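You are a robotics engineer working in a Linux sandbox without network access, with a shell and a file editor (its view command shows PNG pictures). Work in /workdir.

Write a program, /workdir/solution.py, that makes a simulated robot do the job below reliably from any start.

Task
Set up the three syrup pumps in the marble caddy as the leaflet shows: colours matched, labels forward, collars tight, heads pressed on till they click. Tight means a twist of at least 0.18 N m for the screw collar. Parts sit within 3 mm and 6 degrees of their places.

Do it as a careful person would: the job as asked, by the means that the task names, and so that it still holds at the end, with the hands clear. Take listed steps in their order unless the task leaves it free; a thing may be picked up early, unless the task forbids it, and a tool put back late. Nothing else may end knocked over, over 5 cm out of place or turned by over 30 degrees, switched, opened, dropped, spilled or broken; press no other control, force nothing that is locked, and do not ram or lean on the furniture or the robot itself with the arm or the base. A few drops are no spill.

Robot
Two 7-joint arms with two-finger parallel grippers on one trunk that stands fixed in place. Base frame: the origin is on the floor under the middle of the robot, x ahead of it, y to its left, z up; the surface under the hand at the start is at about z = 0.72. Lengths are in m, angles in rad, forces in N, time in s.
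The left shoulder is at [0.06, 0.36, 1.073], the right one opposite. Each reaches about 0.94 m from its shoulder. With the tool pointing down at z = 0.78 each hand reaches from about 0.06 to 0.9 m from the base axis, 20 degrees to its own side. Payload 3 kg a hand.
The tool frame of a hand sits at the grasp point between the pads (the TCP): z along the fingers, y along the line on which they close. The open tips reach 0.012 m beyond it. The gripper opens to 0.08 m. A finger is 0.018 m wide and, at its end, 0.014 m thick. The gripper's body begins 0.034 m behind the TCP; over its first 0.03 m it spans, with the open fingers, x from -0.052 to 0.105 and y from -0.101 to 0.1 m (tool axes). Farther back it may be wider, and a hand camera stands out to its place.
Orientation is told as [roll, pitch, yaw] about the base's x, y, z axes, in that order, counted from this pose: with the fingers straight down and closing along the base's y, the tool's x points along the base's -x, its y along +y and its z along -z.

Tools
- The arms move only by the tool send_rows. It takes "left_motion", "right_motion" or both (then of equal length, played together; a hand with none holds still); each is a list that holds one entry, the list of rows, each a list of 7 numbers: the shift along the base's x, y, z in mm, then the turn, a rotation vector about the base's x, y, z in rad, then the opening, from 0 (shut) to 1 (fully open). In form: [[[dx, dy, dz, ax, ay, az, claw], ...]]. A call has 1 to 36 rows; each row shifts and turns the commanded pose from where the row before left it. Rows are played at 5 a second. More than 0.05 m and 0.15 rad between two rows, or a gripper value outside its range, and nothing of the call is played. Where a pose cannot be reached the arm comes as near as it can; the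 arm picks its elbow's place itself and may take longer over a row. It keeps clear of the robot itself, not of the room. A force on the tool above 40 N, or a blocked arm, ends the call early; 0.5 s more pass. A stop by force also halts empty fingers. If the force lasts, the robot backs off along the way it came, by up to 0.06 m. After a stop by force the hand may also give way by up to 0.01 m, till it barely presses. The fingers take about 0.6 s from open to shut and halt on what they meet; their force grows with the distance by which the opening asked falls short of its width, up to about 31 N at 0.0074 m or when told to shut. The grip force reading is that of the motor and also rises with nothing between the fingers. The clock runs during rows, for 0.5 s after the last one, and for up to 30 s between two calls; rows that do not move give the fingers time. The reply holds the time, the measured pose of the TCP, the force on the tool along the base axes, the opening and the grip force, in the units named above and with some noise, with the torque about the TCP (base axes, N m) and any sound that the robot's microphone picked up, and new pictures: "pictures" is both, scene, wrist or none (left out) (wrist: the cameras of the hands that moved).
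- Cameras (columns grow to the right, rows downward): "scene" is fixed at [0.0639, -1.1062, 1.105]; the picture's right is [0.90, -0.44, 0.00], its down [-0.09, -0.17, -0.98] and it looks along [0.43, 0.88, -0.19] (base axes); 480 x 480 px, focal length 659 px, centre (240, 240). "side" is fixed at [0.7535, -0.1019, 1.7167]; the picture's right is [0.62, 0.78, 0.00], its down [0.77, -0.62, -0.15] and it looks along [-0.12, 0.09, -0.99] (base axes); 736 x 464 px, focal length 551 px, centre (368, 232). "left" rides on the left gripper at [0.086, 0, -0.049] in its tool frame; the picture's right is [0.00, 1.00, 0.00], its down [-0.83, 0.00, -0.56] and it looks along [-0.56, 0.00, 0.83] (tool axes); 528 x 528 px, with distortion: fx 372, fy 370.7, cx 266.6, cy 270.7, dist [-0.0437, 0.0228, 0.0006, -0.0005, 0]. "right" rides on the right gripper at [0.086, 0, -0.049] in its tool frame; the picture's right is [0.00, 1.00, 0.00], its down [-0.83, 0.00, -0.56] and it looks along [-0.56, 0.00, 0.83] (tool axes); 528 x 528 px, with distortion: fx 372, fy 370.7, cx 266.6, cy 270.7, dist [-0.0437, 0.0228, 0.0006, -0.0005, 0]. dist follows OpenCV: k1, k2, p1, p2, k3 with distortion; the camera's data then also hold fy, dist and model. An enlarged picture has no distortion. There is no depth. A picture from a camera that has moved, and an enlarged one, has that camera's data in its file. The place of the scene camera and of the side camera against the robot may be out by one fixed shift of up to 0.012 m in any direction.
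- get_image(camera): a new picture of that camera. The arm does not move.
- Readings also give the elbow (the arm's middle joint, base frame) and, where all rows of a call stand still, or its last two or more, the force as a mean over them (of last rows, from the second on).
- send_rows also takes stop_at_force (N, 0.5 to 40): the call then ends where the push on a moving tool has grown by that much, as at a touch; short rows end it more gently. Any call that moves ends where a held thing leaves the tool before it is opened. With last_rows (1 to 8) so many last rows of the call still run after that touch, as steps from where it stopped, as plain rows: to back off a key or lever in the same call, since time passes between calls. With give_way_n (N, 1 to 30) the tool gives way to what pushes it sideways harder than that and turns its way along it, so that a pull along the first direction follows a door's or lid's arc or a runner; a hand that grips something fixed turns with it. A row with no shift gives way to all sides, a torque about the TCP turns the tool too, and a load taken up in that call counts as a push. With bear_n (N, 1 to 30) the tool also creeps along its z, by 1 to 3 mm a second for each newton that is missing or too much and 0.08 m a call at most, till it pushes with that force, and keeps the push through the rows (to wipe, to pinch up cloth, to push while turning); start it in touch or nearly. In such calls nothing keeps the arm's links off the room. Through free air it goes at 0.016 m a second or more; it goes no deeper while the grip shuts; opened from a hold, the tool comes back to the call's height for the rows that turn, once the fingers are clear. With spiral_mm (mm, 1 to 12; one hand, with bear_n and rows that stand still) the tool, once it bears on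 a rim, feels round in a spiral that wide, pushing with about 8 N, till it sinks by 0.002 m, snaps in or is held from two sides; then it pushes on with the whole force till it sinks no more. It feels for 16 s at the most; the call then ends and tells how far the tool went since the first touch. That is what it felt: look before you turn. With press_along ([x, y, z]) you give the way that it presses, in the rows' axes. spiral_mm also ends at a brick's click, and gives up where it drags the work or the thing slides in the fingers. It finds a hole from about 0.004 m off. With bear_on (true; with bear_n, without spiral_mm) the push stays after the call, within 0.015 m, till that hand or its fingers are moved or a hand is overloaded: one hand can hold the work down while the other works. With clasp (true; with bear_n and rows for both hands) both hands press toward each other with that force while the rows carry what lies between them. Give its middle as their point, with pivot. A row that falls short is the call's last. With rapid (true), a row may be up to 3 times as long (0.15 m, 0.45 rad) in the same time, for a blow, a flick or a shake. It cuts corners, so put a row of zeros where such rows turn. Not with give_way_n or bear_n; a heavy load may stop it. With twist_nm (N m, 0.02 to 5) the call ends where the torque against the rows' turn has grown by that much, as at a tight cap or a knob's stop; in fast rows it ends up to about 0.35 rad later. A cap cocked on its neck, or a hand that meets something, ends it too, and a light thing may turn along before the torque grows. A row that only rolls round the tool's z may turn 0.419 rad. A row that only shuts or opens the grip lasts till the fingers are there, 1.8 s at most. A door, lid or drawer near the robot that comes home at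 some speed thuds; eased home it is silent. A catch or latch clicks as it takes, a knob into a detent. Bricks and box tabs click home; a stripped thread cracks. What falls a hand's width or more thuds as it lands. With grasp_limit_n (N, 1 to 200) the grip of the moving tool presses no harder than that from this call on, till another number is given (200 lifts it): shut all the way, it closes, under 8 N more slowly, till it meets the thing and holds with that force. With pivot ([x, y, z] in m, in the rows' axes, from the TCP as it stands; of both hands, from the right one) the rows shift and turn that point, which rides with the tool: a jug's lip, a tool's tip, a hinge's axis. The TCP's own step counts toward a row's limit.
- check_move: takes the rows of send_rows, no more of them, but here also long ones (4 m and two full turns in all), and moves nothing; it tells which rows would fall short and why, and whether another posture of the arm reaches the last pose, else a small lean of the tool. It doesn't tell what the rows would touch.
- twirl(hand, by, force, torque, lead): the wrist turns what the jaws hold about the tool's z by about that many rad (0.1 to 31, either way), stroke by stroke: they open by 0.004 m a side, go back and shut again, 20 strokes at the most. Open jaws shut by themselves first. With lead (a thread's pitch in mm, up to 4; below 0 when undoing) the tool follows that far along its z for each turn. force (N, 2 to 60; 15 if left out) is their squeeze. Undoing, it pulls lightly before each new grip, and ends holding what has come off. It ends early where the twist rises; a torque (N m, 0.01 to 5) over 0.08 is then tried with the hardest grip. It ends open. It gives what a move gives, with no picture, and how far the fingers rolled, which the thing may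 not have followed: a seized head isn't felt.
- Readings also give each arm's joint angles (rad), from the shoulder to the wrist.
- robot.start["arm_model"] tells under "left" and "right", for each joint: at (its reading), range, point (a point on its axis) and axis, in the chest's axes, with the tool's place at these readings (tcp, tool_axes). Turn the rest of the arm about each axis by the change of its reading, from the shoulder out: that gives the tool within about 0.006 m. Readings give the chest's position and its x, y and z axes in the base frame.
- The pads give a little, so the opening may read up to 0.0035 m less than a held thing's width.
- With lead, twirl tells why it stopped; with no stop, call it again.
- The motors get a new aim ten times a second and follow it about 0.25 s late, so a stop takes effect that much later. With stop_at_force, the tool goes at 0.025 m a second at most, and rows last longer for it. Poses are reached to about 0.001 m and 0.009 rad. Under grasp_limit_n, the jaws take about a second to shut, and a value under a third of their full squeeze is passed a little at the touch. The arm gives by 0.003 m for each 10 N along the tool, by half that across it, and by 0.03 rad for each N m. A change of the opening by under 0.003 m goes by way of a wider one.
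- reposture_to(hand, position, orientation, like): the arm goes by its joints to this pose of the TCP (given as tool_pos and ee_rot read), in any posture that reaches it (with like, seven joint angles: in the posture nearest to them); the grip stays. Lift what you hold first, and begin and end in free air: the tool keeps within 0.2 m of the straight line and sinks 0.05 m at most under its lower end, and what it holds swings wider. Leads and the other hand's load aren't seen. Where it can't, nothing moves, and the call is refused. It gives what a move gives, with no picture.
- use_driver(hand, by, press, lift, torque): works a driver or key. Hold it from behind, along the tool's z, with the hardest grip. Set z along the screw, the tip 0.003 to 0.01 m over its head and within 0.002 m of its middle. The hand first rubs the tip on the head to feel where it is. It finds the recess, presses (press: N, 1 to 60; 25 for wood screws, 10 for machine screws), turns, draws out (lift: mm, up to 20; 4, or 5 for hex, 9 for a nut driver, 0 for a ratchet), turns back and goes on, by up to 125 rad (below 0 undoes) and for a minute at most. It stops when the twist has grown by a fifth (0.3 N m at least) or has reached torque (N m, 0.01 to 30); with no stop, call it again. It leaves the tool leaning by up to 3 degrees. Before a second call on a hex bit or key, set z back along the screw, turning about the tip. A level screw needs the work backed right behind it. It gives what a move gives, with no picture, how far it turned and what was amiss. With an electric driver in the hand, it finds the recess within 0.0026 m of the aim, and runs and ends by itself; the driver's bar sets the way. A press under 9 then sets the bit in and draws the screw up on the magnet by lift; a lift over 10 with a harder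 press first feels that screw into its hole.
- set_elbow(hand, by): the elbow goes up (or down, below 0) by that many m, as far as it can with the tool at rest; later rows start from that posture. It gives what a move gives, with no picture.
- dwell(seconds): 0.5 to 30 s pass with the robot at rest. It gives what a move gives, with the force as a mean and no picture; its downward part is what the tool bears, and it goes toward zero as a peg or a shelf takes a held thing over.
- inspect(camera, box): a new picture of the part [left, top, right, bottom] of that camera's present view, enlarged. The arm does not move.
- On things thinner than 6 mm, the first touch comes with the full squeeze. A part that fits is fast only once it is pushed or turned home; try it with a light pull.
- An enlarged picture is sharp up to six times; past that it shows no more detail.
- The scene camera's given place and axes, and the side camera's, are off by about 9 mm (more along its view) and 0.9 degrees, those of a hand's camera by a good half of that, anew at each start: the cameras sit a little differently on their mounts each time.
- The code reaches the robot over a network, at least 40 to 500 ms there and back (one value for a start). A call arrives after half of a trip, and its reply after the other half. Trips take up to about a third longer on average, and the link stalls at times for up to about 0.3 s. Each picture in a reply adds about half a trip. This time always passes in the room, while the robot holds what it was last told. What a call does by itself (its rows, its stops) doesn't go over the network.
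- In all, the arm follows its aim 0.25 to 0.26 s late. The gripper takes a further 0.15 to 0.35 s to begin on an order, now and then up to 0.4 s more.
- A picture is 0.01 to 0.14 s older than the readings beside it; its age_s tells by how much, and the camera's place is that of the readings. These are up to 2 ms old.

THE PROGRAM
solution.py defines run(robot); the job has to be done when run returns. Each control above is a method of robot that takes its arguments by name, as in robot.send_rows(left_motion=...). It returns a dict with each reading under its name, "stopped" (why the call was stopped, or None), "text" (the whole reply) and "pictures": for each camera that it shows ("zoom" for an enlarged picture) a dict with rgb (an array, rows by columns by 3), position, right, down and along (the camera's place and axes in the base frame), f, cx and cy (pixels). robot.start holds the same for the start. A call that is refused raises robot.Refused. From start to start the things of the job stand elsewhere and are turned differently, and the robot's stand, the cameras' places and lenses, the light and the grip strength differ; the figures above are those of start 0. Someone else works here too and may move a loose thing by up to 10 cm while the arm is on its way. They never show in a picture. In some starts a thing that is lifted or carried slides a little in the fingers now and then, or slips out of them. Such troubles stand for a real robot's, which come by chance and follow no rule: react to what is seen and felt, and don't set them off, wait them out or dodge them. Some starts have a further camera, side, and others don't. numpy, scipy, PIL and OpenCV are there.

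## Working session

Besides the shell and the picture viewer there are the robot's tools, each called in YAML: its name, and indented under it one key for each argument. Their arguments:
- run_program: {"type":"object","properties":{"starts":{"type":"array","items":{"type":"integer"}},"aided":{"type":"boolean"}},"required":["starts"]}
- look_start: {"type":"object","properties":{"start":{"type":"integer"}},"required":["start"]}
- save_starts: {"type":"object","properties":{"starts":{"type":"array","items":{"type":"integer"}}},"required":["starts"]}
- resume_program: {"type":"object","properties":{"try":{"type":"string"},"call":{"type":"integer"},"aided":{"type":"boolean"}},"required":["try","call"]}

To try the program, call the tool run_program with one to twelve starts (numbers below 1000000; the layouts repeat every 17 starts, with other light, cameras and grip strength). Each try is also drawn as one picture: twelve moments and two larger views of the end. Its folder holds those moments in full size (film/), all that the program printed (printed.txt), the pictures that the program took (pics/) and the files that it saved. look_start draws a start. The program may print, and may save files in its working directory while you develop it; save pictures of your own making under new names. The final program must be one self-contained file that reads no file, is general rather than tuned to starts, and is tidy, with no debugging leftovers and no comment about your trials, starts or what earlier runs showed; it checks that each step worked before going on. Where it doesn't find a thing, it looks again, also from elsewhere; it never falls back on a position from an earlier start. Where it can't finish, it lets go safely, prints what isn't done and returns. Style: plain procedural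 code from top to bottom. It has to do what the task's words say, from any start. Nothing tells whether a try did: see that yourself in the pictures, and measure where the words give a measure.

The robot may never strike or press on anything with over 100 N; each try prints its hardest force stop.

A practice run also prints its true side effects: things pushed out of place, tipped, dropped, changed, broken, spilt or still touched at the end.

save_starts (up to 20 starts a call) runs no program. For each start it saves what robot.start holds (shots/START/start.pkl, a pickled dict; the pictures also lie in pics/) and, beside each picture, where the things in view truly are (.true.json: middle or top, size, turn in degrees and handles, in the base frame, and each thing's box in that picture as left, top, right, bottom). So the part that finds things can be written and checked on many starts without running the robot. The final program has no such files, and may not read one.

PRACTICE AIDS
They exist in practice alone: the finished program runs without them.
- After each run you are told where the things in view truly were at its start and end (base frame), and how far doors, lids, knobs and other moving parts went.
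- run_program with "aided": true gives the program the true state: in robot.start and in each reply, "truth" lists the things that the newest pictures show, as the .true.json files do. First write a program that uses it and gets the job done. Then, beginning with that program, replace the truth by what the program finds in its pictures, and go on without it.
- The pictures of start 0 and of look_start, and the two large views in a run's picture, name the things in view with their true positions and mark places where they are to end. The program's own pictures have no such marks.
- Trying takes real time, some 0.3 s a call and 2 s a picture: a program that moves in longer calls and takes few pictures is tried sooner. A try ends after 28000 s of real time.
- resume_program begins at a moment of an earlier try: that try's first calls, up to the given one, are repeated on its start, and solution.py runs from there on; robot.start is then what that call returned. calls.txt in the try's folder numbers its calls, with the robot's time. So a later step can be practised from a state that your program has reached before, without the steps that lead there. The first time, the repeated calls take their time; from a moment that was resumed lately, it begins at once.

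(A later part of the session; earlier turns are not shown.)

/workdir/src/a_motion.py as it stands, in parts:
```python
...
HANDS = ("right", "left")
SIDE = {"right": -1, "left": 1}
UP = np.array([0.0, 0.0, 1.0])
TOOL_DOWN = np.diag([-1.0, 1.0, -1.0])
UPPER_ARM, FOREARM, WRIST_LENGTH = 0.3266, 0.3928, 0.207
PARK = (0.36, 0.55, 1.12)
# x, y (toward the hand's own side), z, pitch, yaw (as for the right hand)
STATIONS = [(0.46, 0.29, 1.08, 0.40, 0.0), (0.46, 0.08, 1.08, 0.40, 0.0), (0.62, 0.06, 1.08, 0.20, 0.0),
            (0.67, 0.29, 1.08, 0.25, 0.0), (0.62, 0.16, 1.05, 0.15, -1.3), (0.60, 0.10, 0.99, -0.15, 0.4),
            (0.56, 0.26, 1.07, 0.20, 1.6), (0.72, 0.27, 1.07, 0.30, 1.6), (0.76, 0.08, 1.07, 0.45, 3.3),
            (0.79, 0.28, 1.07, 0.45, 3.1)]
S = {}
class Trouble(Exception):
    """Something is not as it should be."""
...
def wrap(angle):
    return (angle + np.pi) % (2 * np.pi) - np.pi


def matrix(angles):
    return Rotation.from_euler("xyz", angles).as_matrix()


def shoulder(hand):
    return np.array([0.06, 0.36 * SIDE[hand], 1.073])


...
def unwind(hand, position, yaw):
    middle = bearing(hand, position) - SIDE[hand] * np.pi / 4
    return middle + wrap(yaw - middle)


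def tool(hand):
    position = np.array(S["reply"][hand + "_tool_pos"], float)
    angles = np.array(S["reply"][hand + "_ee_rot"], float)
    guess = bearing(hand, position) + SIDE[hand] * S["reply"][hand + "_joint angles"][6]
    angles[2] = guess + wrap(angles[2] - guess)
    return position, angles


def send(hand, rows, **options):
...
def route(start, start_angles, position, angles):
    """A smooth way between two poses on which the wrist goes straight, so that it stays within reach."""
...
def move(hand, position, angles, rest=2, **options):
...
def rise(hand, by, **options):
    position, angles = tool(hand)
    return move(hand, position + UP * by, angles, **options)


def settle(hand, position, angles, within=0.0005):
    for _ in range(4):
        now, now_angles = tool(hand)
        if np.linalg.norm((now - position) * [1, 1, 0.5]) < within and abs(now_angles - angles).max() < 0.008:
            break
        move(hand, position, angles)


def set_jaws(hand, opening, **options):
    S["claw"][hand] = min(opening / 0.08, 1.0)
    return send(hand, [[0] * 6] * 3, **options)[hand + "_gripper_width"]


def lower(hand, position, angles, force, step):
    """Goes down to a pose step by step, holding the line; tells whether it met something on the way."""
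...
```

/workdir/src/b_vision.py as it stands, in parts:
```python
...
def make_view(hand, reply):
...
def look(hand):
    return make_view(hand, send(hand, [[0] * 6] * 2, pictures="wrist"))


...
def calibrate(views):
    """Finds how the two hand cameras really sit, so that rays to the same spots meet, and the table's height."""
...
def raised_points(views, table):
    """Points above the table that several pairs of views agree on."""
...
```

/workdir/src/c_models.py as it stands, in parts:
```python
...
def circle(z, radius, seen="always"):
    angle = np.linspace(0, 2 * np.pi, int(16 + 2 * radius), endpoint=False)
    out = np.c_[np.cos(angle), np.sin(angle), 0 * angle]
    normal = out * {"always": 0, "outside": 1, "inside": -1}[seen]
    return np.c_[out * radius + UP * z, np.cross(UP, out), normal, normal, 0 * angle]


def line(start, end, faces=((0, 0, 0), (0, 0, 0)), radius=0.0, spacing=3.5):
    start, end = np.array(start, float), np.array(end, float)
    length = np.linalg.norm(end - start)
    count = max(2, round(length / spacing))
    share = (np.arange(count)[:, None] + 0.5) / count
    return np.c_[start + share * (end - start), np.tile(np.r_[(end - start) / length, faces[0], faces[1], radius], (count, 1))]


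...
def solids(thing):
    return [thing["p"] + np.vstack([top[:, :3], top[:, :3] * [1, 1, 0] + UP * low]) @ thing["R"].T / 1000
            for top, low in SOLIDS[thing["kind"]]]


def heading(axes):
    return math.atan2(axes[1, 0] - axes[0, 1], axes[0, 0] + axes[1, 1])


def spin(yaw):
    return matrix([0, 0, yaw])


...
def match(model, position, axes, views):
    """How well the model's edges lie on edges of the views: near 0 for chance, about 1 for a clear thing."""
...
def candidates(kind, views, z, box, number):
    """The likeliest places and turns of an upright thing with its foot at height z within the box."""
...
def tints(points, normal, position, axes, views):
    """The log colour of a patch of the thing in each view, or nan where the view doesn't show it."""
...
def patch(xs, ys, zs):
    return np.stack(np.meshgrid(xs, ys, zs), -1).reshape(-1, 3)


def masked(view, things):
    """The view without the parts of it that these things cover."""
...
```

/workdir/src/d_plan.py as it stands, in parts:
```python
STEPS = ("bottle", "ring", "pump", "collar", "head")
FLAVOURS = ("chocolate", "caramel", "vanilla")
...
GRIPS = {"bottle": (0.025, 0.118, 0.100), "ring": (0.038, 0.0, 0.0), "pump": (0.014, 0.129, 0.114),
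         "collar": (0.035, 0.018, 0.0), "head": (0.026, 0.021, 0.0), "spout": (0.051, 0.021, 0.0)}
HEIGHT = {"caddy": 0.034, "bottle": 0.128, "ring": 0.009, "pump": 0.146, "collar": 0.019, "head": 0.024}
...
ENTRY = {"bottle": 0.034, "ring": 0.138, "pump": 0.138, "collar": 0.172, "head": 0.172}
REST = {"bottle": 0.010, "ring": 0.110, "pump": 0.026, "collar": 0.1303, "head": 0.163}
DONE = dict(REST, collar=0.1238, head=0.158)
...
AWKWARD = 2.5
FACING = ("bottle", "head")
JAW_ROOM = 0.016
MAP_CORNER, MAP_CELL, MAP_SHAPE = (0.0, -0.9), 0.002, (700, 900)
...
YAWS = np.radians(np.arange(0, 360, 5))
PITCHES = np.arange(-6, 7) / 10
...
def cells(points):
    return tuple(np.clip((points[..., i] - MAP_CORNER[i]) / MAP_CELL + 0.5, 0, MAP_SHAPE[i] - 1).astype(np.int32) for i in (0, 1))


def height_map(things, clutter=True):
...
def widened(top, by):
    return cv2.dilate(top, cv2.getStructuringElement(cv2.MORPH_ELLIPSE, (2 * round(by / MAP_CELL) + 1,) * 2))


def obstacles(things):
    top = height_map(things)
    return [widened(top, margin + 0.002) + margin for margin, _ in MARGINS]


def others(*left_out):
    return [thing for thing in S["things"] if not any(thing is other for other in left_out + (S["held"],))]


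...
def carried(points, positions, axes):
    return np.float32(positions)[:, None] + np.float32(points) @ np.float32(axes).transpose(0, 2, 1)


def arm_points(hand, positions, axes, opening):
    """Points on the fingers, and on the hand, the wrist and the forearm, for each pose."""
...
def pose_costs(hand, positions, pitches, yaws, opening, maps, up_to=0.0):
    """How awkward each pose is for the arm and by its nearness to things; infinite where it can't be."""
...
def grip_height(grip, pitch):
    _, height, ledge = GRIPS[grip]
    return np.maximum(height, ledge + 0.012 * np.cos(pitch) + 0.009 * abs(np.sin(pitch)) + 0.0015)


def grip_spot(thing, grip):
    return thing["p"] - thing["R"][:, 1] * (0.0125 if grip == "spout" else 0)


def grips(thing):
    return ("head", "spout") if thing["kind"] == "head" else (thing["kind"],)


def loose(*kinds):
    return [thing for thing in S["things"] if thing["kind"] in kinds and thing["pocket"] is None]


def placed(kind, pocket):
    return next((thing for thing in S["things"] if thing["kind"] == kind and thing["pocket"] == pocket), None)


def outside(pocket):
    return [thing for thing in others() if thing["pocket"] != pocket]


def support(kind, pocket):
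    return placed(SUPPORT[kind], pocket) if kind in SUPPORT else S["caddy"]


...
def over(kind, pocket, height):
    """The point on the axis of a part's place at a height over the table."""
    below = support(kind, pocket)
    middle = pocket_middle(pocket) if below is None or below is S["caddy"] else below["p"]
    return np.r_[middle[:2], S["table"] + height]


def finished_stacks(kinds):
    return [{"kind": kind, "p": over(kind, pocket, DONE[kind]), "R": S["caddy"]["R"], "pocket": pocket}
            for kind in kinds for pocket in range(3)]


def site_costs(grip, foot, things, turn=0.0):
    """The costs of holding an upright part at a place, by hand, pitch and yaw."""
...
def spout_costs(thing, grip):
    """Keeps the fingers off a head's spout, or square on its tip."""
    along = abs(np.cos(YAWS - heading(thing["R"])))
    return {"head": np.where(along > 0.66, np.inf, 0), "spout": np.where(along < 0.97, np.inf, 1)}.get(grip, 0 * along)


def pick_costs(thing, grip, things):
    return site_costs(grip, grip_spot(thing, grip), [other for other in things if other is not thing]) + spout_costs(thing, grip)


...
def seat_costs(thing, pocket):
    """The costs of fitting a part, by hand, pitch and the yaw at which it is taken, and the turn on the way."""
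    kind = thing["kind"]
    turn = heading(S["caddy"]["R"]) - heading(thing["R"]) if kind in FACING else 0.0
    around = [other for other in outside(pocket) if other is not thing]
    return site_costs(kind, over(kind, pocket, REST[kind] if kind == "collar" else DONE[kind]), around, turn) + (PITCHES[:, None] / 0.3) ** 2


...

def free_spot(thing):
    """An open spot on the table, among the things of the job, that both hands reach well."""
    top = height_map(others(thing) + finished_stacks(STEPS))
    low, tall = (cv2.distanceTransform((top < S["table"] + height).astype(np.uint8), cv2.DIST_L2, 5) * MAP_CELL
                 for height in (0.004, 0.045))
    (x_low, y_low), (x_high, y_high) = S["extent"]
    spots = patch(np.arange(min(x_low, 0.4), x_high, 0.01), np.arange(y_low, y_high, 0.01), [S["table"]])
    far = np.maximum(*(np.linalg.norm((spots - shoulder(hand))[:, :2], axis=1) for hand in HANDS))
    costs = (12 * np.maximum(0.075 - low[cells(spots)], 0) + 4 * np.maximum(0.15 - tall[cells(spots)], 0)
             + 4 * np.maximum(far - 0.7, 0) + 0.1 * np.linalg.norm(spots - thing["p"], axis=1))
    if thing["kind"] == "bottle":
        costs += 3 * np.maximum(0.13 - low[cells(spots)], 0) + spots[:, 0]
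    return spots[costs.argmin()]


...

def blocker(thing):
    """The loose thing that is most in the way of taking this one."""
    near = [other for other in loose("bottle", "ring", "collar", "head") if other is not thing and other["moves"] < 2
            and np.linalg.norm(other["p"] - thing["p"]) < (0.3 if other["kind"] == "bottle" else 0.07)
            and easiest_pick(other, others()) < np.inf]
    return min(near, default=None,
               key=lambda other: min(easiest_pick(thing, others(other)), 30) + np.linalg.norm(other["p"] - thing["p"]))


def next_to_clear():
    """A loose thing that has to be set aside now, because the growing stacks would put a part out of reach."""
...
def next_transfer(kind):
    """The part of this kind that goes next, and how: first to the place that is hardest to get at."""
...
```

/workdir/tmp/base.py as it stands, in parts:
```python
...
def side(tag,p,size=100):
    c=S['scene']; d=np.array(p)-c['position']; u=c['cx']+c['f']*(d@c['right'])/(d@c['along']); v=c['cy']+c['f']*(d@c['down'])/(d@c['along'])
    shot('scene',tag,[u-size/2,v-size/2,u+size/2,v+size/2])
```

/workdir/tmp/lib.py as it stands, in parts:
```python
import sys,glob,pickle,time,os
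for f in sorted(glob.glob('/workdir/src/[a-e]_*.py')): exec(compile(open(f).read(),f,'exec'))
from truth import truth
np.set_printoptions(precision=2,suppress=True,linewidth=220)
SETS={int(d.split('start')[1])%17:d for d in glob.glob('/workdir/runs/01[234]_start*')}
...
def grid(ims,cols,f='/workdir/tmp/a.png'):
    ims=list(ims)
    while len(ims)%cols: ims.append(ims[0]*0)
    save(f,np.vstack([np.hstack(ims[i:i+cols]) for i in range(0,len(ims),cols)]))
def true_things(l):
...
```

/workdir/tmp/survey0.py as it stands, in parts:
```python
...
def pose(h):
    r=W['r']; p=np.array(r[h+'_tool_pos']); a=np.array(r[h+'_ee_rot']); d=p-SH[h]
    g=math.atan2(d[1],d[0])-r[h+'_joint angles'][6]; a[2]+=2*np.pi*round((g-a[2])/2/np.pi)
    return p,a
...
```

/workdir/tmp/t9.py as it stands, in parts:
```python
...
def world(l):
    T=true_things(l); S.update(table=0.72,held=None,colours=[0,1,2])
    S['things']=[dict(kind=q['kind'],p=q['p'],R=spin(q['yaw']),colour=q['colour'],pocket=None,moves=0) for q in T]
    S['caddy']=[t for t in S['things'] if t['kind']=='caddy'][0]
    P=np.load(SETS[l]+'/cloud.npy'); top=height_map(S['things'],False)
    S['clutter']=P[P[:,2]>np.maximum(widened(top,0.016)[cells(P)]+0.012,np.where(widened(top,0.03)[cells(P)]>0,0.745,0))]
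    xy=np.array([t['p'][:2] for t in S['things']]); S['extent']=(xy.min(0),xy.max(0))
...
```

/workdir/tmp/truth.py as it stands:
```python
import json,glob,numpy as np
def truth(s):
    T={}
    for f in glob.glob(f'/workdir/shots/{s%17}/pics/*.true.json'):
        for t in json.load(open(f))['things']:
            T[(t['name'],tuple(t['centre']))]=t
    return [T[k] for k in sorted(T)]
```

View /workdir/tmp/a.png

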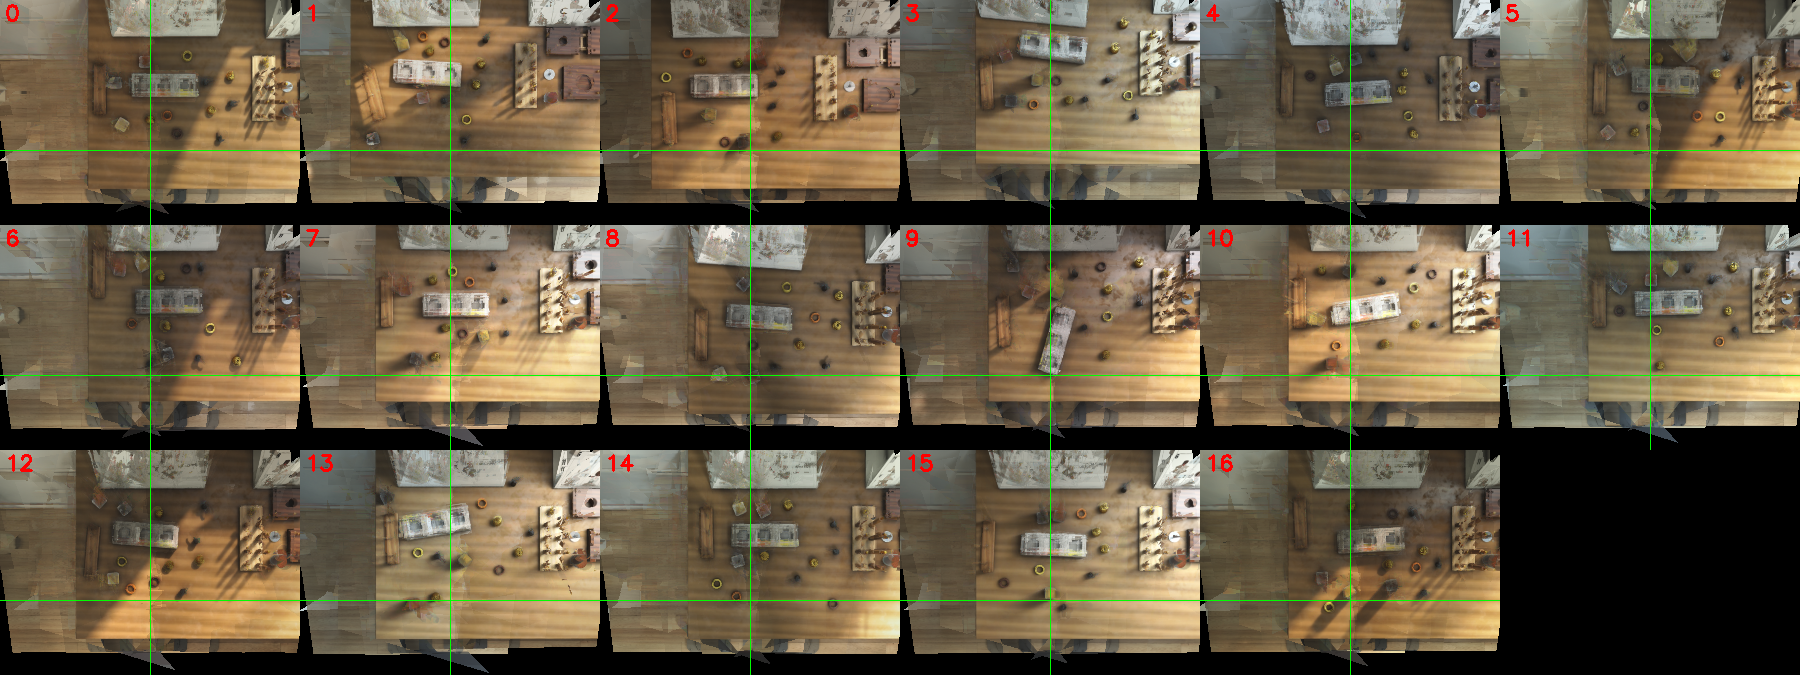

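```bash
cd /workdir; python - <<'E'
s=open('src/d_plan.py').read()
a=s.index('def free_spot'); b=s.index('def blocker')
s=s[:a]+'''def free_spots(thing):
    """A few open spots on the table, among the things of the job, that both hands reach well; each with its cost."""
    top = height_map(others(thing) + finished_stacks(STEPS))
    low, tall = (cv2.distanceTransform((top < S["table"] + height).astype(np.uint8), cv2.DIST_L2, 5) * MAP_CELL
                 for height in (0.004, 0.045))
    (x_low, y_low), (x_high, y_high) = S["extent"]
    spots = patch(np.arange(min(x_low, 0.41), x_high, 0.01), np.arange(y_low + 0.03, y_high - 0.03, 0.01), [S["table"]])
    far = np.maximum(*(np.linalg.norm((spots - shoulder(hand))[:, :2], axis=1) for hand in HANDS))
    costs = (50 * np.maximum(0.075 - low[cells(spots)], 0) + 15 * np.maximum(0.15 - tall[cells(spots)], 0)
             + 15 * np.maximum(far - 0.7, 0) + 0.5 * np.linalg.norm(spots - thing["p"], axis=1))
    if thing["kind"] == "bottle":
        costs += 12 * np.maximum(0.13 - low[cells(spots)], 0) + 4 * (spots[:, 0] - spots[0, 0])
    costs[low[cells(spots)] < 0.045] = np.inf
    chosen = []
    for _ in range(3):
        chosen.append((spots[costs.argmin()], costs.min()))
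        costs[np.linalg.norm(spots - chosen[-1][0], axis=1) < 0.09] = np.inf
    return chosen


def aside_plan(thing, seats):
    """The best way to set a part down on a free spot, turned so that it can go on to its place from there."""
    kind, plans = thing["kind"], []
    picks = {grip: pick_costs(thing, grip, others()) for grip in grips(thing)}
    for spot, spot_cost in free_spots(thing):
        there = {grip: site_costs(grip, spot, others(thing)) for grip in picks}
        for grip, steps in itertools.product(picks, range(0, len(YAWS), 2)):
            first = picks[grip] + np.roll(there[grip], -steps, axis=2)
            second = (np.roll(there[kind], -steps, axis=2) + spout_costs(thing, kind) + seats if kind in FACING
                      else there[kind].min(2) + seats.min(2))
            h, i, j = np.unravel_index(first.argmin(), first.shape)
            plans.append({"cost": first.min() + min(second.min(), 20) + spot_cost + 0.05 * abs(wrap(YAWS[steps])), "hand": HANDS[h],
                          "pitch": PITCHES[i], "grip": grip, "pick_yaw": YAWS[j], "place_yaw": YAWS[j] + YAWS[steps], "spot": spot})
    return min(plans, key=lambda plan: plan["cost"])


'''+s[b:]
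s+='''

def best_stroke(collar):
    """The hand, its pitch and the widest span of yaws through which it can screw this collar."""
    costs = site_costs("collar", over("collar", collar["pocket"], DONE["collar"]), outside(collar["pocket"]))
    options = []
    for (h, hand), (i, pitch), limit in itertools.product(enumerate(HANDS), enumerate(PITCHES), (AWKWARD, 7)):
        yaws = unwind(hand, collar["p"], YAWS)
        for free, group in itertools.groupby(np.argsort(yaws), lambda j: costs[h, i, j] < limit):
            span = yaws[list(group)]
            if free and len(span) > 3:
                middle, half = span.mean(), min(np.ptp(span) / 2 - 0.03, 1.15)
                merit = 2 * half - 3 * abs(pitch) - limit / 4 + 0.6 * (hand == S["hand"])
                options.append((merit, hand, pitch, middle + half, middle - half))
    if not options:
        raise Trouble("there is no room to turn " + name(collar))
    return max(options)[1:]
'''
s=s.replace('''def loose(*kinds):''','''def name(thing):
    pocket = thing["pocket"]
    colour = thing["colour"] if pocket is None else S["colours"][pocket]
    return "a " + thing["kind"] if colour is None else "the %s %s" % (FLAVOURS[colour], thing["kind"])


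def loose(*kinds):''')
s+='''

def clear_height(hand, position, angles):
    """The lowest height at which the hand and its load can go over to a pose."""
    start, start_angles = tool(hand)
    load = (np.vstack(solids(S["held"])) - start) @ matrix(start_angles) @ TOOL_DOWN if S["held"] else np.zeros((1, 3))
    floor = S["table"] + (0.035 if S["held"] else HEIGHT["bottle"] + 0.015)
    top = np.maximum(widened(height_map(others()), 0.02) + 0.018, floor)
    z = max(start[2], position[2])
    while z < S["table"] + 0.45:
        points, turns = route(np.r_[start[:2], z], start_angles, np.r_[position[:2], z], angles)
        axes = turns.as_matrix() @ TOOL_DOWN
        swept = np.concatenate(arm_points(hand, points, axes, 0.08 * max(S["claw"][hand], 0.5)) + (carried(load, points, axes),), axis=1)
        short = (top[cells(swept)] - swept[..., 2]).max()
        if short <= 0:
            break
        z += min(short + 0.001, 0.03)
    return z


def travel(hand, position, angles, **options):
    """Goes up, over and, feeling its way, down to a pose; the other hand makes way first."""
    if S["hand"] not in (hand, None):
        park()
    S["hand"] = hand
    position, angles = np.array(position, float), np.array(angles, float)
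    z = clear_height(hand, position, angles)
    if z > tool(hand)[0][2] + 0.002:
        rise(hand, z - tool(hand)[0][2], rest=0)
    if z > position[2] + 0.002:
        move(hand, np.r_[position[:2], z], angles, rest=1)
        options["stop_at_force"] = 5
    reply = move(hand, position, angles, **options)
    note("  travel", hand, position, angles, "z %.3f" % z, "miss", (tool(hand)[0] - position) * 1000, tool(hand)[1] - angles, reply[hand + "_joint angles"])
    return reply


def park():
    hand, (x, y, z) = S["hand"], PARK
    if hand:
        travel(hand, [x, y * SIDE[hand], z], [0, 0, 0], rest=0)
        S["hand"] = None
'''
open('src/d_plan.py','w').write(s)
E
cat > src/e_stock.py <<'E'


AREA = (0.28, 1.0, -0.55, 0.5)
RACK_FLOOR = 0.008
FOUND = {"caddy": 0.75, "bottle": 0.6, "pump": 0.65, "collar": 0.92, "ring": 0.68, "head": 0.62}
PRESENT = 0.45


def survey():
    views = []
    for hand in HANDS:
        S["claw"][hand] = 1.0
        for (x, y, z, pitch, yaw), shift in itertools.product(STATIONS, (-0.015, 0.015)):
            angles = np.array([0, pitch, -SIDE[hand] * yaw])
            position = np.array([x, y * SIDE[hand], z]) + matrix(angles)[:, 1] * shift
            go = move if S["hand"] == hand else travel
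            views.append(make_view(hand, go(hand, position, angles, rest=3, pictures="wrist")))
    return views


def clear_views(thing, views):
    """The views without what stands between the camera and this thing."""
    def hides(other, view):
        if other["kind"] == "caddy" or (other["pocket"] is not None and other["pocket"] == thing["pocket"]):
            return thing["kind"] == "bottle" and other["kind"] != "caddy"
        nearer = np.linalg.norm((other["p"] - view["p"])[:2]) < np.linalg.norm((thing["p"] - view["p"])[:2])
        return nearer or thing["kind"] == "caddy"
    return [masked(view, [other for other in others(thing) if hides(other, view)]) for view in views]


def refit(thing, views, reach, lift=0.0):
    """Fits an upright thing anew, within about this reach sideways and this lift; gives its pose and score."""
    turn = {"caddy": 8, "bottle": 25, "head": 40}.get(thing["kind"], 0) * reach
    return fit(MODELS[thing["kind"]], thing["p"], spin(heading(thing["R"])), clear_views(thing, views), [reach, reach, lift, 0, 0, turn])


def confirm(thing, views, reach):
    """Brings a thing's pose up to date from close views."""
    position, axes, score = refit(thing, views, reach)
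    last = match(MODELS[thing["kind"]], position, axes, clear_views(thing, views[-1:]))
    note("  confirm", name(thing), "%.2f %.2f" % (score, last), position, "shift", (position - thing["p"]) * 1000, "%.1f" % np.degrees(wrap(heading(axes) - heading(thing["R"]))), keep=(thing["kind"], position, axes, views[-1]))
    if min(score, last) < PRESENT:
        raise Trouble(name(thing) + " isn't where it was")
    thing.update(p=position, R=axes)


def find(kind, number, views):
    """Adds the likeliest things of a kind that stand where nothing known does."""
    def vacant(position):
        return height_map(S["things"], clutter=False)[cells(position)] == 0

    z, fits = S["table"] + (RACK_FLOOR if kind == "pump" else 0), []
    for position, axes, _ in candidates(kind, views, z, AREA, 3 if kind == "caddy" else 10):
        if vacant(position):
            thing = {"kind": kind, "p": position, "R": axes, "pocket": None, "colour": None, "moves": 0}
            position, axes, score = refit(thing, views, 0.002, 0.001)
            fits.append((score, dict(thing, p=np.r_[position[:2], z], R=axes)))
    note("  find", kind, np.array(sorted((score for score, _ in fits), reverse=True)))
    for score, thing in sorted(fits, key=lambda pair: -pair[0]):
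        if score > FOUND[kind] and len(loose(kind)) < number and vacant(thing["p"]):
            S["things"].append(thing)
    if len(loose(kind)) < number:
        raise Trouble("a %s is not to be seen" % kind)


def shade(inside, around=None):
    """How light a colour is, against its surroundings if given, and how far its hue is from yellow toward red."""
    seen = np.isfinite(inside[:, 0])
    if not seen.any():
        raise Trouble("a colour is not to be seen")
    red, green, blue = inside[seen].T
    gain = np.zeros(0) if around is None else (inside - around)[:, 0]
    gain = gain[np.isfinite(gain)]
    return (np.median(red - blue) + (2 * np.median(gain) if len(gain) else 0),
            math.atan2(np.median(red - green), np.median(green - blue)))


def shade_of(thing, views):
    position, axes, views = thing["p"], thing["R"], clear_views(thing, views)
    if thing["kind"] == "ring":
        return shade(*(tints(circle(z, radius)[:, :3], UP, position, axes, views) for z, radius in ((9, 16.5), (0, 30))))
    syrup = patch(np.linspace(-14, 14, 5), [-22], np.linspace(12, 32, 4))
    return shade(np.vstack([tints(syrup, [0, -1, 0], position, axes @ spin(k * np.pi / 2), views) for k in range(4)]
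                           + [tints(circle(84, 17)[:, :3], UP, position, axes, views)]))


def sort_colours(shades, colours):
    """Shares out the colours: chocolate is the darkest, and of the others vanilla is the yellower."""
    left, result = list(range(len(shades))), [1] * len(shades)
    note("  shades", np.array(shades).ravel())
    for colour, measure in ((0, 0), (2, 1)):
        if colour in colours:
            chosen = min(left, key=lambda i: shades[i][measure])
            result[chosen] = colour
            left.remove(chosen)
    return result


def pocket_colours(views):
    caddy = S["caddy"]
    views, strip = clear_views(caddy, views), np.linspace(-18, 18, 7)
    return sort_colours([shade(*(tints(patch(x + strip, [y], [34]), UP, caddy["p"], caddy["R"], views) for y in (-33, 33)))
                         for x in POCKETS], range(3))


def view_from(point, outward):
    """Takes a picture of a point from above and from the given side."""
    position = np.r_[(point + 0.05 * outward)[:2], S["table"] + 0.22]
    pitches, yaws = (grid.ravel() for grid in np.meshgrid(PITCHES, YAWS))
    axes = Rotation.from_euler("xyz", np.c_[0 * yaws, pitches, yaws]).as_matrix() @ TOOL_DOWN
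    sight = position + axes @ CAMERA_PLACE - point
    sight /= np.linalg.norm(sight, axis=1)[:, None]
    awkward = (pitches / 0.4) ** 2 - 12 * sight @ outward + 30 * (1 + (sight * (axes @ CAMERA_AXIS)).sum(1))
    maps = obstacles(others())
    costs = np.array([pose_costs(hand, position + 0 * sight, pitches, yaws, 0.08, maps) + awkward + (hand != S["hand"]) for hand in HANDS])
    h, best = np.unravel_index(costs.argmin(), costs.shape)
    if costs.min() == np.inf:
        return []
    hand = HANDS[h]
    return [make_view(hand, travel(hand, position, [0, pitches[best], unwind(hand, position, yaws[best])], rest=3, pictures="wrist"))]


def label_signs(bottle, views):
    """For each face, from the front on, the step in blue where a label's white meets its coloured band; nan if unseen."""
    views, signs = clear_views(bottle, views), []
    for k in range(4):
        low, white, band = (tints(patch(np.linspace(-15, 15, 7), [-23.2], zs), [0, -1, 0], bottle["p"], bottle["R"] @ spin(k * np.pi / 2), views)[:, 2]
                            for zs in ([44, 47, 53], [64, 65, 66], [71, 72, 73]))
        steps = white - band - 0.4 * np.maximum(low - white, 0)
        signs.append(np.median(steps[np.isfinite(steps)]) if np.isfinite(steps).any() else np.nan)
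    return np.array(signs)


def find_label(bottle, views):
    """Makes the face with the label the bottle's front, looking at doubtful faces from close by."""
    signs = np.nan_to_num(label_signs(bottle, views), nan=0.1)
    for k in np.argsort(-signs):
        note("  label", name(bottle), signs)
        second, best = np.sort(signs)[-2:]
        if best > 0.27 and best - second > 0.17:
            break
        outward = -(bottle["R"] @ spin(k * np.pi / 2))[:, 1]
        close = label_signs(bottle, view_from(bottle["p"] + UP * 0.065 + outward * 0.023, outward))
        signs = np.where(np.isfinite(close), close, signs)
    bottle["R"] = bottle["R"] @ spin(signs.argmax() * np.pi / 2)


def check_stacks(stacked, old_caddy, views):
    """Takes the parts already fitted along with the caddy, and forgets those that are no longer on their stack."""
    turn = S["caddy"]["R"] @ old_caddy["R"].T
    shifted = np.linalg.norm(S["caddy"]["p"] - old_caddy["p"]) + 0.1 * abs(heading(turn)) > 0.003
    for thing in stacked:
        if shifted:
            thing.update(p=S["caddy"]["p"] + turn @ (thing["p"] - old_caddy["p"]), R=turn @ thing["R"])
    S["things"] += stacked
    for pocket in range(3):
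        for thing in filter(None, [placed(kind, pocket) for kind in STEPS[::-1]]):
            score = refit(thing, views, 0.002, 0.002)[2]
            note("  stack", name(thing), "%.2f" % score)
            if score > PRESENT:
                break
            S["things"] = others(thing)


def take_stock():
    """Looks the table over from many sides and finds the caddy, every part and whatever else stands about."""
    views = survey()
    if S["table"] is None:
        calibrate(views)
    stacked, old_caddy, before = [thing for thing in S["things"] if thing["pocket"] is not None], S["caddy"], S["things"]
    try:
        S["things"] = []
        find("caddy", 1, views[::2])
        S["caddy"] = S["things"][0]
        if stacked:
            check_stacks(stacked, old_caddy, views[::2])
        else:
            S["colours"] = pocket_colours(views)
        for kind in ("bottle", "pump", "collar", "ring", "head"):
            missing = [S["colours"][pocket] for pocket in range(3) if not placed(kind, pocket)]
            if missing:
                find(kind, len(missing), views[::2])
            if kind in ("bottle", "ring"):
                for thing, colour in zip(loose(kind), sort_colours([shade_of(thing, views) for thing in loose(kind)], missing)):
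                    thing["colour"] = colour
    except Trouble:
        S.update(things=before, caddy=old_caddy)
        raise
    points, top = raised_points(views, S["table"]), height_map(S["things"], clutter=False)
    fringe = np.where(widened(top, 0.03)[cells(points)] > 0, S["table"] + 0.025, 0)
    S["clutter"] = points[points[:, 2] > np.maximum(widened(top, 0.016)[cells(points)] + 0.012, fringe)]
    if S["extent"] is None:
        places = np.array([thing["p"][:2] for thing in S["things"]])
        S["extent"] = places.min(0), places.max(0)
    for bottle in loose("bottle"):
        find_label(bottle, views)
    note("stock", "table %.4f" % S["table"], S["colours"], *("\n   %s %s %.0f" % (name(thing), thing["p"] * 1000, np.degrees(heading(thing["R"]))) for thing in S["things"]))
E
cat > src/f_job.py <<'E'


FULL_GRIP = 200
PITCH_OF_THREAD = 0.003
TWIST = 0.25
NUDGES = ((0, 0), (0, 0), (1, 0), (-1, 0), (0, 1), (0, -1), (2, 0), (-2, 0))


def shut_on(hand, thing, grip, force=FULL_GRIP):
    width = set_jaws(hand, 0, grasp_limit_n=force)
    note("  shut", width, S["reply"][hand + "_grasp_force"])
    if not -0.0045 < width - GRIPS[grip][0] < 0.003:
        set_jaws(hand, GRIPS[grip][0] + JAW_ROOM)
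        raise Trouble("the fingers didn't close on " + name(thing))


def note_hold(hand, position, axes):
    """Keeps how the held part sits: its foot from the grasp point, the pitch at which it is upright, and its turn."""
    point, angles = tool(hand)
    local = matrix(angles).T @ axes
    pitch = -math.atan2(local[0, 2], local[2, 2])
    S["hold"].update(offset=matrix(angles).T @ (position - point), pitch=pitch, turn=heading(matrix([0, pitch, 0]) @ local))


def carry(hand):
    """Brings the held part's pose up to date from the hand's."""
    (point, angles), hold = tool(hand), S["hold"]
    S["held"].update(p=point + matrix(angles) @ hold["offset"], R=matrix(angles) @ matrix([0, -hold["pitch"], 0]) @ spin(hold["turn"]))
    return S["held"]["p"]


def holding(hand, foot, yaw):
    """The hand's pose that has the held part upright with its foot at a point."""
    angles = np.array([0, S["hold"]["pitch"], unwind(hand, foot, yaw)])
    return foot - matrix(angles) @ S["hold"]["offset"], angles


def check_hold(hand, view):
    """Makes sure that the part is still in the fingers, and sees how it sits there now."""
    thing, (point, angles) = S["held"], tool(hand)
    carry(hand)
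    model = LIFTED_PUMP if thing["kind"] == "pump" else MODELS[thing["kind"]]
    turn = 0.02 if thing["kind"] in FACING else 0
    firm, slid = (fit(model, thing["p"], thing["R"], [view], spread, point, spin(angles[2]))
                  for spread in ([0.0005, 0.0005, 0, 0, 0.003, turn / 2], [0.003, 0.0005, 0.005, 0, 0.12, 4 * turn]))
    note("  hold", "%.2f %.2f" % (firm[2], slid[2]), *(np.r_[(f[0] - thing["p"]) @ spin(angles[2]) * 1000, np.degrees(Rotation.from_matrix(f[1] @ thing["R"].T).as_rotvec() @ spin(angles[2]))[1:]] for f in (firm, slid)), view["width"], keep=(thing["kind"], firm[0], firm[1], view))
    position, axes, score = slid if slid[2] > 1.15 * firm[2] + 0.02 else firm
    if view["width"] < GRIPS[S["hold"]["grip"]][0] - 0.006 or score < 0.3:
        raise Trouble(name(thing) + " has slipped")
    note_hold(hand, position, axes)
    carry(hand)


def take(thing, plan):
    """Looks at a part from close by and takes it; False if it stands so differently that the plan no longer fits."""
    hand, grip, kind = plan["hand"], plan["grip"], thing["kind"]
    angles = np.array([0, plan["pitch"], unwind(hand, thing["p"], plan["pick_yaw"])])
    height, was, was_heading = grip_height(grip, plan["pitch"]), thing["p"], heading(thing["R"])
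    if S["hand"] == hand:
        rise(hand, 0.001, rest=0)
    S["claw"][hand] = (GRIPS[grip][0] + JAW_ROOM) / 0.08
    views = [make_view(hand, travel(hand, grip_spot(thing, grip) + UP * (height + 0.085), angles, rest=3, pictures="wrist"))]
    confirm(thing, views, 0.004)
    if np.linalg.norm(thing["p"] - was) > 0.004 or abs(wrap(heading(thing["R"]) - was_heading)) > 0.06:
        return False
    above = UP * (HEIGHT[kind] + 0.017 + 0.009 * abs(angles[1]))
    views.append(make_view(hand, move(hand, grip_spot(thing, grip) + above, angles, rest=3, stop_at_force=4, pictures="wrist")))
    confirm(thing, views, 0.0015)
    point = grip_spot(thing, grip) + UP * height
    met = lower(hand, point - UP * (0.003 if kind == "ring" else 0), angles, 3, 0.008)
    note("  down", met, (tool(hand)[0] - point) * 1000)
    if met and tool(hand)[0][2] > point[2] + 0.003:
        raise Trouble("the fingers met something beside " + name(thing))
    if met:
        point[2] = tool(hand)[0][2] + 0.0007
    settle(hand, point, angles, 0.0008)
    shut_on(hand, thing, grip, 10 if grip == "spout" else FULL_GRIP)
    point, angles = tool(hand)
    across = matrix(angles)[:, 1]
    centred = thing["p"] - across * (across @ (grip_spot(thing, grip) + UP * height - point))
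    S.update(held=thing, hold={"grip": grip, "origin": (thing["p"], angles[2])})
    note_hold(hand, centred, thing["R"])
    S["hold"]["offset"][1] = (thing["p"] - grip_spot(thing, grip)) @ across
    rise(hand, 0.11 if kind == "pump" else 0.02, rest=1, stop_at_force=10)
    carry(hand)
    return True


def let_go(hand):
    """Opens the fingers, draws them off upward and gives a view of the part that is left."""
    thing = S["held"]
    if thing:
        carry(hand)
        thing["R"] = spin(heading(thing["R"]))
    set_jaws(hand, S["reply"][hand + "_gripper_width"] + JAW_ROOM)
    S["held"] = None
    return [make_view(hand, rise(hand, 0.055, rest=3, stop_at_force=6, pictures="wrist"))]


def set_down(hand, foot, yaw):
    thing = S["held"]
    gap = 0.105 if thing["kind"] == "pump" else 0.02
    check_hold(hand, make_view(hand, travel(hand, *holding(hand, foot + UP * gap, yaw), rest=3, pictures="wrist")))
    lower(hand, *holding(hand, foot - UP * 0.006, yaw), 3.5, 0.008)
    note("  set down", (carry(hand) - foot) * 1000)
    views = let_go(hand)
    thing["p"][2] = foot[2]
    confirm(thing, views, 0.004)


def aim(hand, pocket, yaw, height, views, go=move):
    """Holds the part over its place and measures both in one picture; gives the yaw at which it faces forward."""
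    thing = S["held"]
    kind = thing["kind"]
    yaw = heading(S["caddy"]["R"]) - S["hold"]["turn"] if kind in FACING else yaw
    position, angles = holding(hand, over(kind, pocket, height), yaw)
    options = {"stop_at_force": 5} if go is move else {}
    view = make_view(hand, go(hand, position, angles, rest=3, pictures="wrist", **options))
    check_hold(hand, view)
    views.append(masked(view, [thing]))
    confirm(support(kind, pocket), views[-2:], 0.002)
    yaw = heading(S["caddy"]["R"]) - S["hold"]["turn"] if kind in FACING else yaw
    position, angles = holding(hand, over(kind, pocket, REST[kind]), yaw)
    if pose_costs(hand, position[None], angles[1:2], angles[2:], view["width"] + JAW_ROOM, obstacles(outside(pocket))[1:] * 1)[0] == np.inf:
        note("  tight")
    return yaw


def insert(hand, pocket, yaw):
    """Lowers the held part into its place, looking again and feeling round where it meets an edge."""
    thing, views = S["held"], []
    kind = thing["kind"]
    yaw = aim(hand, pocket, yaw, ENTRY[kind] + 0.04, views, travel)
    height = ENTRY[kind]
    for nudge in NUDGES:
        yaw = aim(hand, pocket, yaw, height + 0.008, views)
        shift = spin(yaw)[:, :2] @ nudge / 1000
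        settle(hand, *holding(hand, over(kind, pocket, height + 0.003) + shift, yaw), 0.0007)
        met = lower(hand, *holding(hand, over(kind, pocket, height - 0.005) + shift, yaw), 3, 0.002)
        if not met:
            met = lower(hand, *holding(hand, over(kind, pocket, REST[kind] - 0.002) + shift, yaw), 3.5, 0.007 if kind == "pump" else 0.004)
        for _ in range(3):
            height = carry(hand)[2] - S["table"]
            note("  insert", nudge, met, "left %.1f" % ((height - REST[kind]) * 1000), (carry(hand) - over(kind, pocket, 0))[:2] * 1000, S["reply"][hand + "_force"], S["reply"][hand + "_ft_torque"])
            if height < REST[kind] + 0.0025:
                return
            if kind not in ("collar", "head") or height > REST[kind] + 0.016:
                break
            send(hand, [[0] * 6] * 3, bear_n=8, spiral_mm=3, press_along=[0, 0, -1])
            note("  spiral", S["reply"]["stopped"])
        height = carry(hand)[2] - S["table"]
    raise Trouble(name(thing) + " doesn't go into its place")


def press(hand):
    """Presses the held head down until it clicks."""
    for force in (17, 23, 30):
        if S["heard"]:
            break
        send(hand, [[0] * 6] * 8, bear_n=force, press_along=[0, 0, -1])
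        note("  press", force, S["heard"], "left %.1f" % ((carry(hand)[2] - S["table"] - DONE["head"]) * 1000), S["reply"][hand + "_force"])
    send(hand, [[0] * 6] * 4, bear_n=2, press_along=[0, 0, -1])
    note("  eased", "left %.1f" % ((carry(hand)[2] - S["table"] - DONE["head"]) * 1000), S["reply"][hand + "_force"])
    return ("snap" in S["heard"] or "click" in S["heard"]) and carry(hand)[2] < S["table"] + DONE["head"] + 0.003


def swivel(hand, angle, step, lead=0.0, **options):
    """Turns the hand about the upright through its grasp point, rising by the lead for each turn."""
    count = math.ceil(abs(angle) / step)
    return send(hand, [[0, 0, 1000 * lead * angle / (2 * np.pi) / count, 0, 0, angle / count]] * count, **options)


def reach_round(hand, thing, angles):
    """Brings the open fingers down round a fitted part."""
    kind = thing["kind"]
    S["claw"][hand] = (GRIPS[kind][0] + JAW_ROOM) / 0.08
    point = thing["p"] + UP * grip_height(kind, angles[1])
    confirm(thing, [make_view(hand, travel(hand, point + UP * 0.06, angles, rest=3, pictures="wrist"))], 0.002)
    point = thing["p"] + UP * grip_height(kind, angles[1])
    if lower(hand, point, angles, 4, 0.015):
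        raise Trouble("the fingers met something beside " + name(thing))
    settle(hand, point, angles, 0.0008)


def tighten(collar):
    """Screws a collar down stroke by stroke, till a slow stroke with a fresh grip meets the twist asked."""
    hand, pitch, first, last = best_stroke(collar)
    note(" tighten", hand, pitch, first, last)
    reach_round(hand, collar, np.array([0, pitch, first]))
    turned, tight = 0.0, 0
    while tight < 2:
        if turned > 24:
            raise Trouble(name(collar) + " doesn't get tight")
        shut_on(hand, collar, "collar")
        yaw = tool(hand)[1][2]
        if tight:
            stop = swivel(hand, max(last - yaw, -0.8), 0.03, twist_nm=TWIST)["stopped"]
        else:
            stop = swivel(hand, last - yaw, 0.12, PITCH_OF_THREAD, twist_nm=TWIST)["stopped"]
        point, angles = tool(hand)
        turned += yaw - angles[2]
        note("  stroke %.2f" % turned, stop, (point - collar["p"]) * 1000, S["reply"][hand + "_force"], S["reply"][hand + "_ft_torque"])
        if stop and "torque" not in stop:
            raise Trouble("the hand met something while turning " + name(collar))
        tight = tight + 1 if stop else 0
        collar["p"] = np.r_[(collar["p"] + point)[:2] / 2, max(collar["p"][2] - PITCH_OF_THREAD * (yaw - angles[2]) / (2 * np.pi),
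                                                                S["table"] + DONE["collar"])]
        if tight < 2:
            set_jaws(hand, GRIPS["collar"][0] + 0.012)
            swivel(hand, first - angles[2], 0.14)
            settle(hand, collar["p"] + UP * grip_height("collar", pitch), np.array([0, pitch, first]), 0.0008)
    views = let_go(hand)
    position, _, score = refit(collar, views, 0.001, 0.003)
    note("  tight", "%.2f" % score, (position - collar["p"]) * 1000, "left %.1f" % ((position[2] - S["table"] - DONE["collar"]) * 1000))
    if score < PRESENT or position[2] > S["table"] + DONE["collar"] + 0.003:
        raise Trouble(name(collar) + " has stuck before its seat")
    collar["p"][2] = S["table"] + DONE["collar"]
    confirm(collar, views, 0.0015)
    collar["done"] = True


def fit_part(hand, pocket, yaw):
    thing = S["held"]
    kind = thing["kind"]
    S["heard"] = ""
    insert(hand, pocket, yaw)
    clicked = kind == "head" and press(hand)
    thing.update(pocket=pocket, done=clicked or kind not in ("collar", "head"))
    views = let_go(hand)
    thing["p"][2] = S["table"] + (DONE if thing["done"] else REST)[kind]
    confirm(thing, views, 0.002)
    note("  placed", (thing["p"] - over(kind, pocket, 0))[:2] * 1000, "%.1f" % np.degrees(wrap(heading(thing["R"]) - heading(S["caddy"]["R"]))), thing["done"])


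def transfer(thing, plan):
    note("transfer", name(thing), thing["p"], {key: np.round(value, 2).tolist() if isinstance(value, (float, np.ndarray)) else value for key, value in plan.items()})
    if plan["cost"] == np.inf:
        raise Trouble("there is no room to take " + name(thing))
    if take(thing, plan):
        if "spot" in plan:
            thing["moves"] += 1
            set_down(plan["hand"], plan["spot"], plan["place_yaw"])
        else:
            fit_part(plan["hand"], plan["pocket"], plan["place_yaw"])


def do_job():
    take_stock()
    for _ in range(15):
        thing = next_to_clear()
        if not thing:
            break
        transfer(thing, aside_plan(thing, seat_costs(thing, 1)))
    for kind in STEPS:
        for _ in range(20):
            for thing in S["things"]:
                if thing["kind"] == kind == "collar" and thing["pocket"] is not None and not thing["done"]:
                    tighten(thing)
            if not loose(kind):
                break
            transfer(*next_transfer(kind))


def recover():
    """Puts back what is held, and lifts the hand clear."""
    hand, thing = S["hand"], S["held"]
    if not hand:
        return
    if thing and look(hand)["width"] > GRIPS[S["hold"]["grip"]][0] - 0.006:
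        carry(hand)
        set_down(hand, *S["hold"]["origin"])
    S["held"] = None
    if S["claw"][hand] == 0:
        set_jaws(hand, S["reply"][hand + "_gripper_width"] + JAW_ROOM)
    rise(hand, max(S["table"] + 0.25 - tool(hand)[0][2], 0.01))


def run(robot):
    S.update(robot=robot, reply=robot.start, heard="", claw=dict.fromkeys(HANDS, 1.0), hand="left", held=None, hold=None,
             mount=dict.fromkeys(HANDS, np.zeros(6)), table=None, things=[], caddy=None, colours=None,
             clutter=np.zeros((0, 3)), extent=None)
    for _ in range(4):
        try:
            do_job()
            break
        except Trouble as trouble:
            print(trouble)
            note("TROUBLE", trouble)
            recover()
    park()
E
cat > build.py <<'E'
import glob, re, sys
text = "".join(open(f).read() for f in sorted(glob.glob('/workdir/src/[a-z]_*.py')))
if 'final' in sys.argv:
    text = "".join(line for line in text.splitlines(True) if not line.strip().startswith('note('))
else:
    text += open('/workdir/src/debug.py').read()
open('/workdir/solution.py', 'w').write(text)
print(len(text.splitlines()), 'lines')
E
cat > src/debug.py <<'E'


import pickle, time, traceback
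np.set_printoptions(precision=3, suppress=True, linewidth=250)
OUT, KEPT, T0, CALLS = open("out.txt", "w"), [], time.time(), [0]


def note(*items, keep=None):
    if keep:
        kind, position, axes, view = keep
        KEPT.append((kind, position, axes, {k: v for k, v in view.items() if k not in ("log", "field")}))
        items += ("#%d" % (len(KEPT) - 1),)
    print("%4.0f %4d" % (S["reply"]["t"], CALLS[0]), *items, file=OUT, flush=True)


plain_call, plain_run = call, run


def call(name, **arguments):
    CALLS[0] += 1
    reply = plain_call(name, **arguments)
    if reply.get("heard") or (reply["stopped"] and "changed by as much" not in reply["stopped"] and "torque grew" not in reply["stopped"]):
        note("    reply:", reply["stopped"], reply.get("heard"))
    return reply


def run(robot):
    try:
        plain_run(robot)
    except Exception:
        traceback.print_exc(file=OUT)
    note("END real %.0f s" % (time.time() - T0), sum(bool(t.get("done")) for t in S["things"]), "done")
    pickle.dump(KEPT, open("kept.pkl", "wb"))
E
python - <<'E'
s=open('/workdir/src/a_motion.py').read()
s=s.replace('PARK = (','CAMERA_PLACE, CAMERA_AXIS = np.array([0.086, 0.0, -0.049]), np.array([-0.56, 0.0, 0.83])\nPARK = (')
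open('/workdir/src/a_motion.py','w').write(s)
s=open('/workdir/src/d_plan.py').read()
s=s.replace('''    floor = S["table"] + (0.035 if S["held"] else HEIGHT["bottle"] + 0.015)
''','''    floor = S["table"] + (0.035 if S["held"] else HEIGHT["bottle"] + 0.015)
''')
open('/workdir/src/d_plan.py','w').write(s)
s=open('/workdir/src/e_stock.py').read()
s=s.replace('''    if S["table"] is None:
        calibrate(views)''','''    if S["extent"] is None:
        calibrate(views)''')
open('/workdir/src/e_stock.py','w').write(s)
s=open('/workdir/src/f_job.py').read()
s=s.replace('table=None','table=0.72')
a=s.index('''    position, angles = holding(hand, over(kind, pocket, REST[kind]), yaw)'''); b=s.index('''    return yaw''')
s=s[:a]+s[b:]
s=s.replace('''    if S["hand"] == hand:
        rise(hand, 0.001, rest=0)
''','')
open('/workdir/src/f_job.py','w').write(s)
s=open('/workdir/tmp/lib.py').read()
s=s.replace("[a-e]_*.py","[a-z]_*.py").replace("from truth import truth","from truth import truth\ndef note(*a,keep=None): print(*a)")
open('/workdir/tmp/lib.py','w').write(s)
E
python build.py
cat > tmp/t15.py <<'E'
from lib import *
for l in map(int,sys.argv[1:]):
    V=load(l); survey=lambda: V; view_from=lambda *a: []
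    S.update(reply={'t':0},held=None,table=0.72,things=[],caddy=None,colours=None,clutter=np.zeros((0,3)),extent=None)
    LOG=[]
    def note(*a,keep=None): LOG.append(a)
    t=time.time(); take_stock(); T=true_things(l); worst=0; bad=''
    for q in S['things']:
        u=min((u for u in T if u['kind']==q['kind']),key=lambda u:np.linalg.norm(u['p']-q['p'])); worst=max(worst,np.linalg.norm((u['p']-q['p'])[:2]))
        if u['colour']!=q['colour']: bad+=' colour '+q['kind']
        if q['kind'] in('caddy','bottle','head') and abs(wrap(u['yaw']-heading(q['R'])))>0.06: bad+=' yaw %s %.0f'%(q['kind'],np.degrees(wrap(u['yaw']-heading(q['R']))))
    print(l,'%ds'%(time.time()-t),'table %.4f'%S['table'],S['colours'],'worst %.1f'%(worst*1000),bad,'|',*['%s %.2f/%.2f'%(a[1][:2],a[2][0 if a[1]=='caddy' else 2],(list(a[2])+[0])[1 if a[1]=='caddy' else 3]) for a in LOG if a[0]=='  find'],*[a[1] for a in LOG if a[0]=='  shades'],flush=True)
E
cd tmp; export OMP_NUM_THREADS=1 OPENBLAS_NUM_THREADS=1; (timeout 560 python t15.py 0 1 2 3 4 5 6 7 8 > o1.txt 2>&1 &  timeout 560 python t15.py 9 10 11 12 13 14 15 16 > o2.txt 2>&1; wait); cat o1.txt o2.txt
```

```text
1375 lines
Traceback (most recent call last):
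  File "/workdir/tmp/t15.py", line 7, in <module>
    t=time.time(); take_stock(); T=true_things(l); worst=0; bad=''
                   ~~~~~~~~~~^^
  File "/workdir/src/e_stock.py", line 167, in take_stock
    views = survey()
  File "/workdir/src/e_stock.py", line 12, in survey
    S["claw"][hand] = 1.0
    ~^^^^^^^^
KeyError: 'claw'
Traceback (most recent call last):
  File "/workdir/tmp/t15.py", line 7, in <module>
    t=time.time(); take_stock(); T=true_things(l); worst=0; bad=''
                   ~~~~~~~~~~^^
  File "/workdir/src/e_stock.py", line 167, in take_stock
    views = survey()
  File "/workdir/src/e_stock.py", line 12, in survey
    S["claw"][hand] = 1.0
    ~^^^^^^^^
KeyError: 'claw'
```

```bash
cd /workdir/tmp; sed -i 's/^from lib import \*/from lib import *\nimport lib/; s/V=load(l); survey=lambda: V; view_from=lambda \*a: \[\]/V=load(l); lib.survey=lambda: V; lib.view_from=lambda *a: []/; s/    t=time.time(); take_stock()/    lib.note=note; t=time.time(); take_stock()/' t15.py; export OMP_NUM_THREADS=1 OPENBLAS_NUM_THREADS=1; (timeout 570 python t15.py 0 1 2 3 4 5 6 7 8 > o1.txt 2>&1 &  timeout 570 python t15.py 9 10 11 12 13 14 15 16 > o2.txt 2>&1; wait); cat o1.txt o2.txt
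```

```text
Traceback (most recent call last):
  File "/workdir/tmp/t15.py", line 8, in <module>
    lib.note=note; t=time.time(); take_stock(); T=true_things(l); worst=0; bad=''
                                  ~~~~~~~~~~^^
  File "/workdir/src/e_stock.py", line 173, in take_stock
    find("caddy", 1, views[::2])
    ~~~~^^^^^^^^^^^^^^^^^^^^^^^^
  File "/workdir/src/e_stock.py", line 63, in find
    raise Trouble("a %s is not to be seen" % kind)
lib.Trouble: a caddy is not to be seen
Traceback (most recent call last):
  File "/workdir/tmp/t15.py", line 8, in <module>
    lib.note=note; t=time.time(); take_stock(); T=true_things(l); worst=0; bad=''
                                  ~~~~~~~~~~^^
  File "/workdir/src/e_stock.py", line 173, in take_stock
    find("caddy", 1, views[::2])
    ~~~~^^^^^^^^^^^^^^^^^^^^^^^^
  File "/workdir/src/e_stock.py", line 63, in find
    raise Trouble("a %s is not to be seen" % kind)
lib.Trouble: a caddy is not to be seen
```

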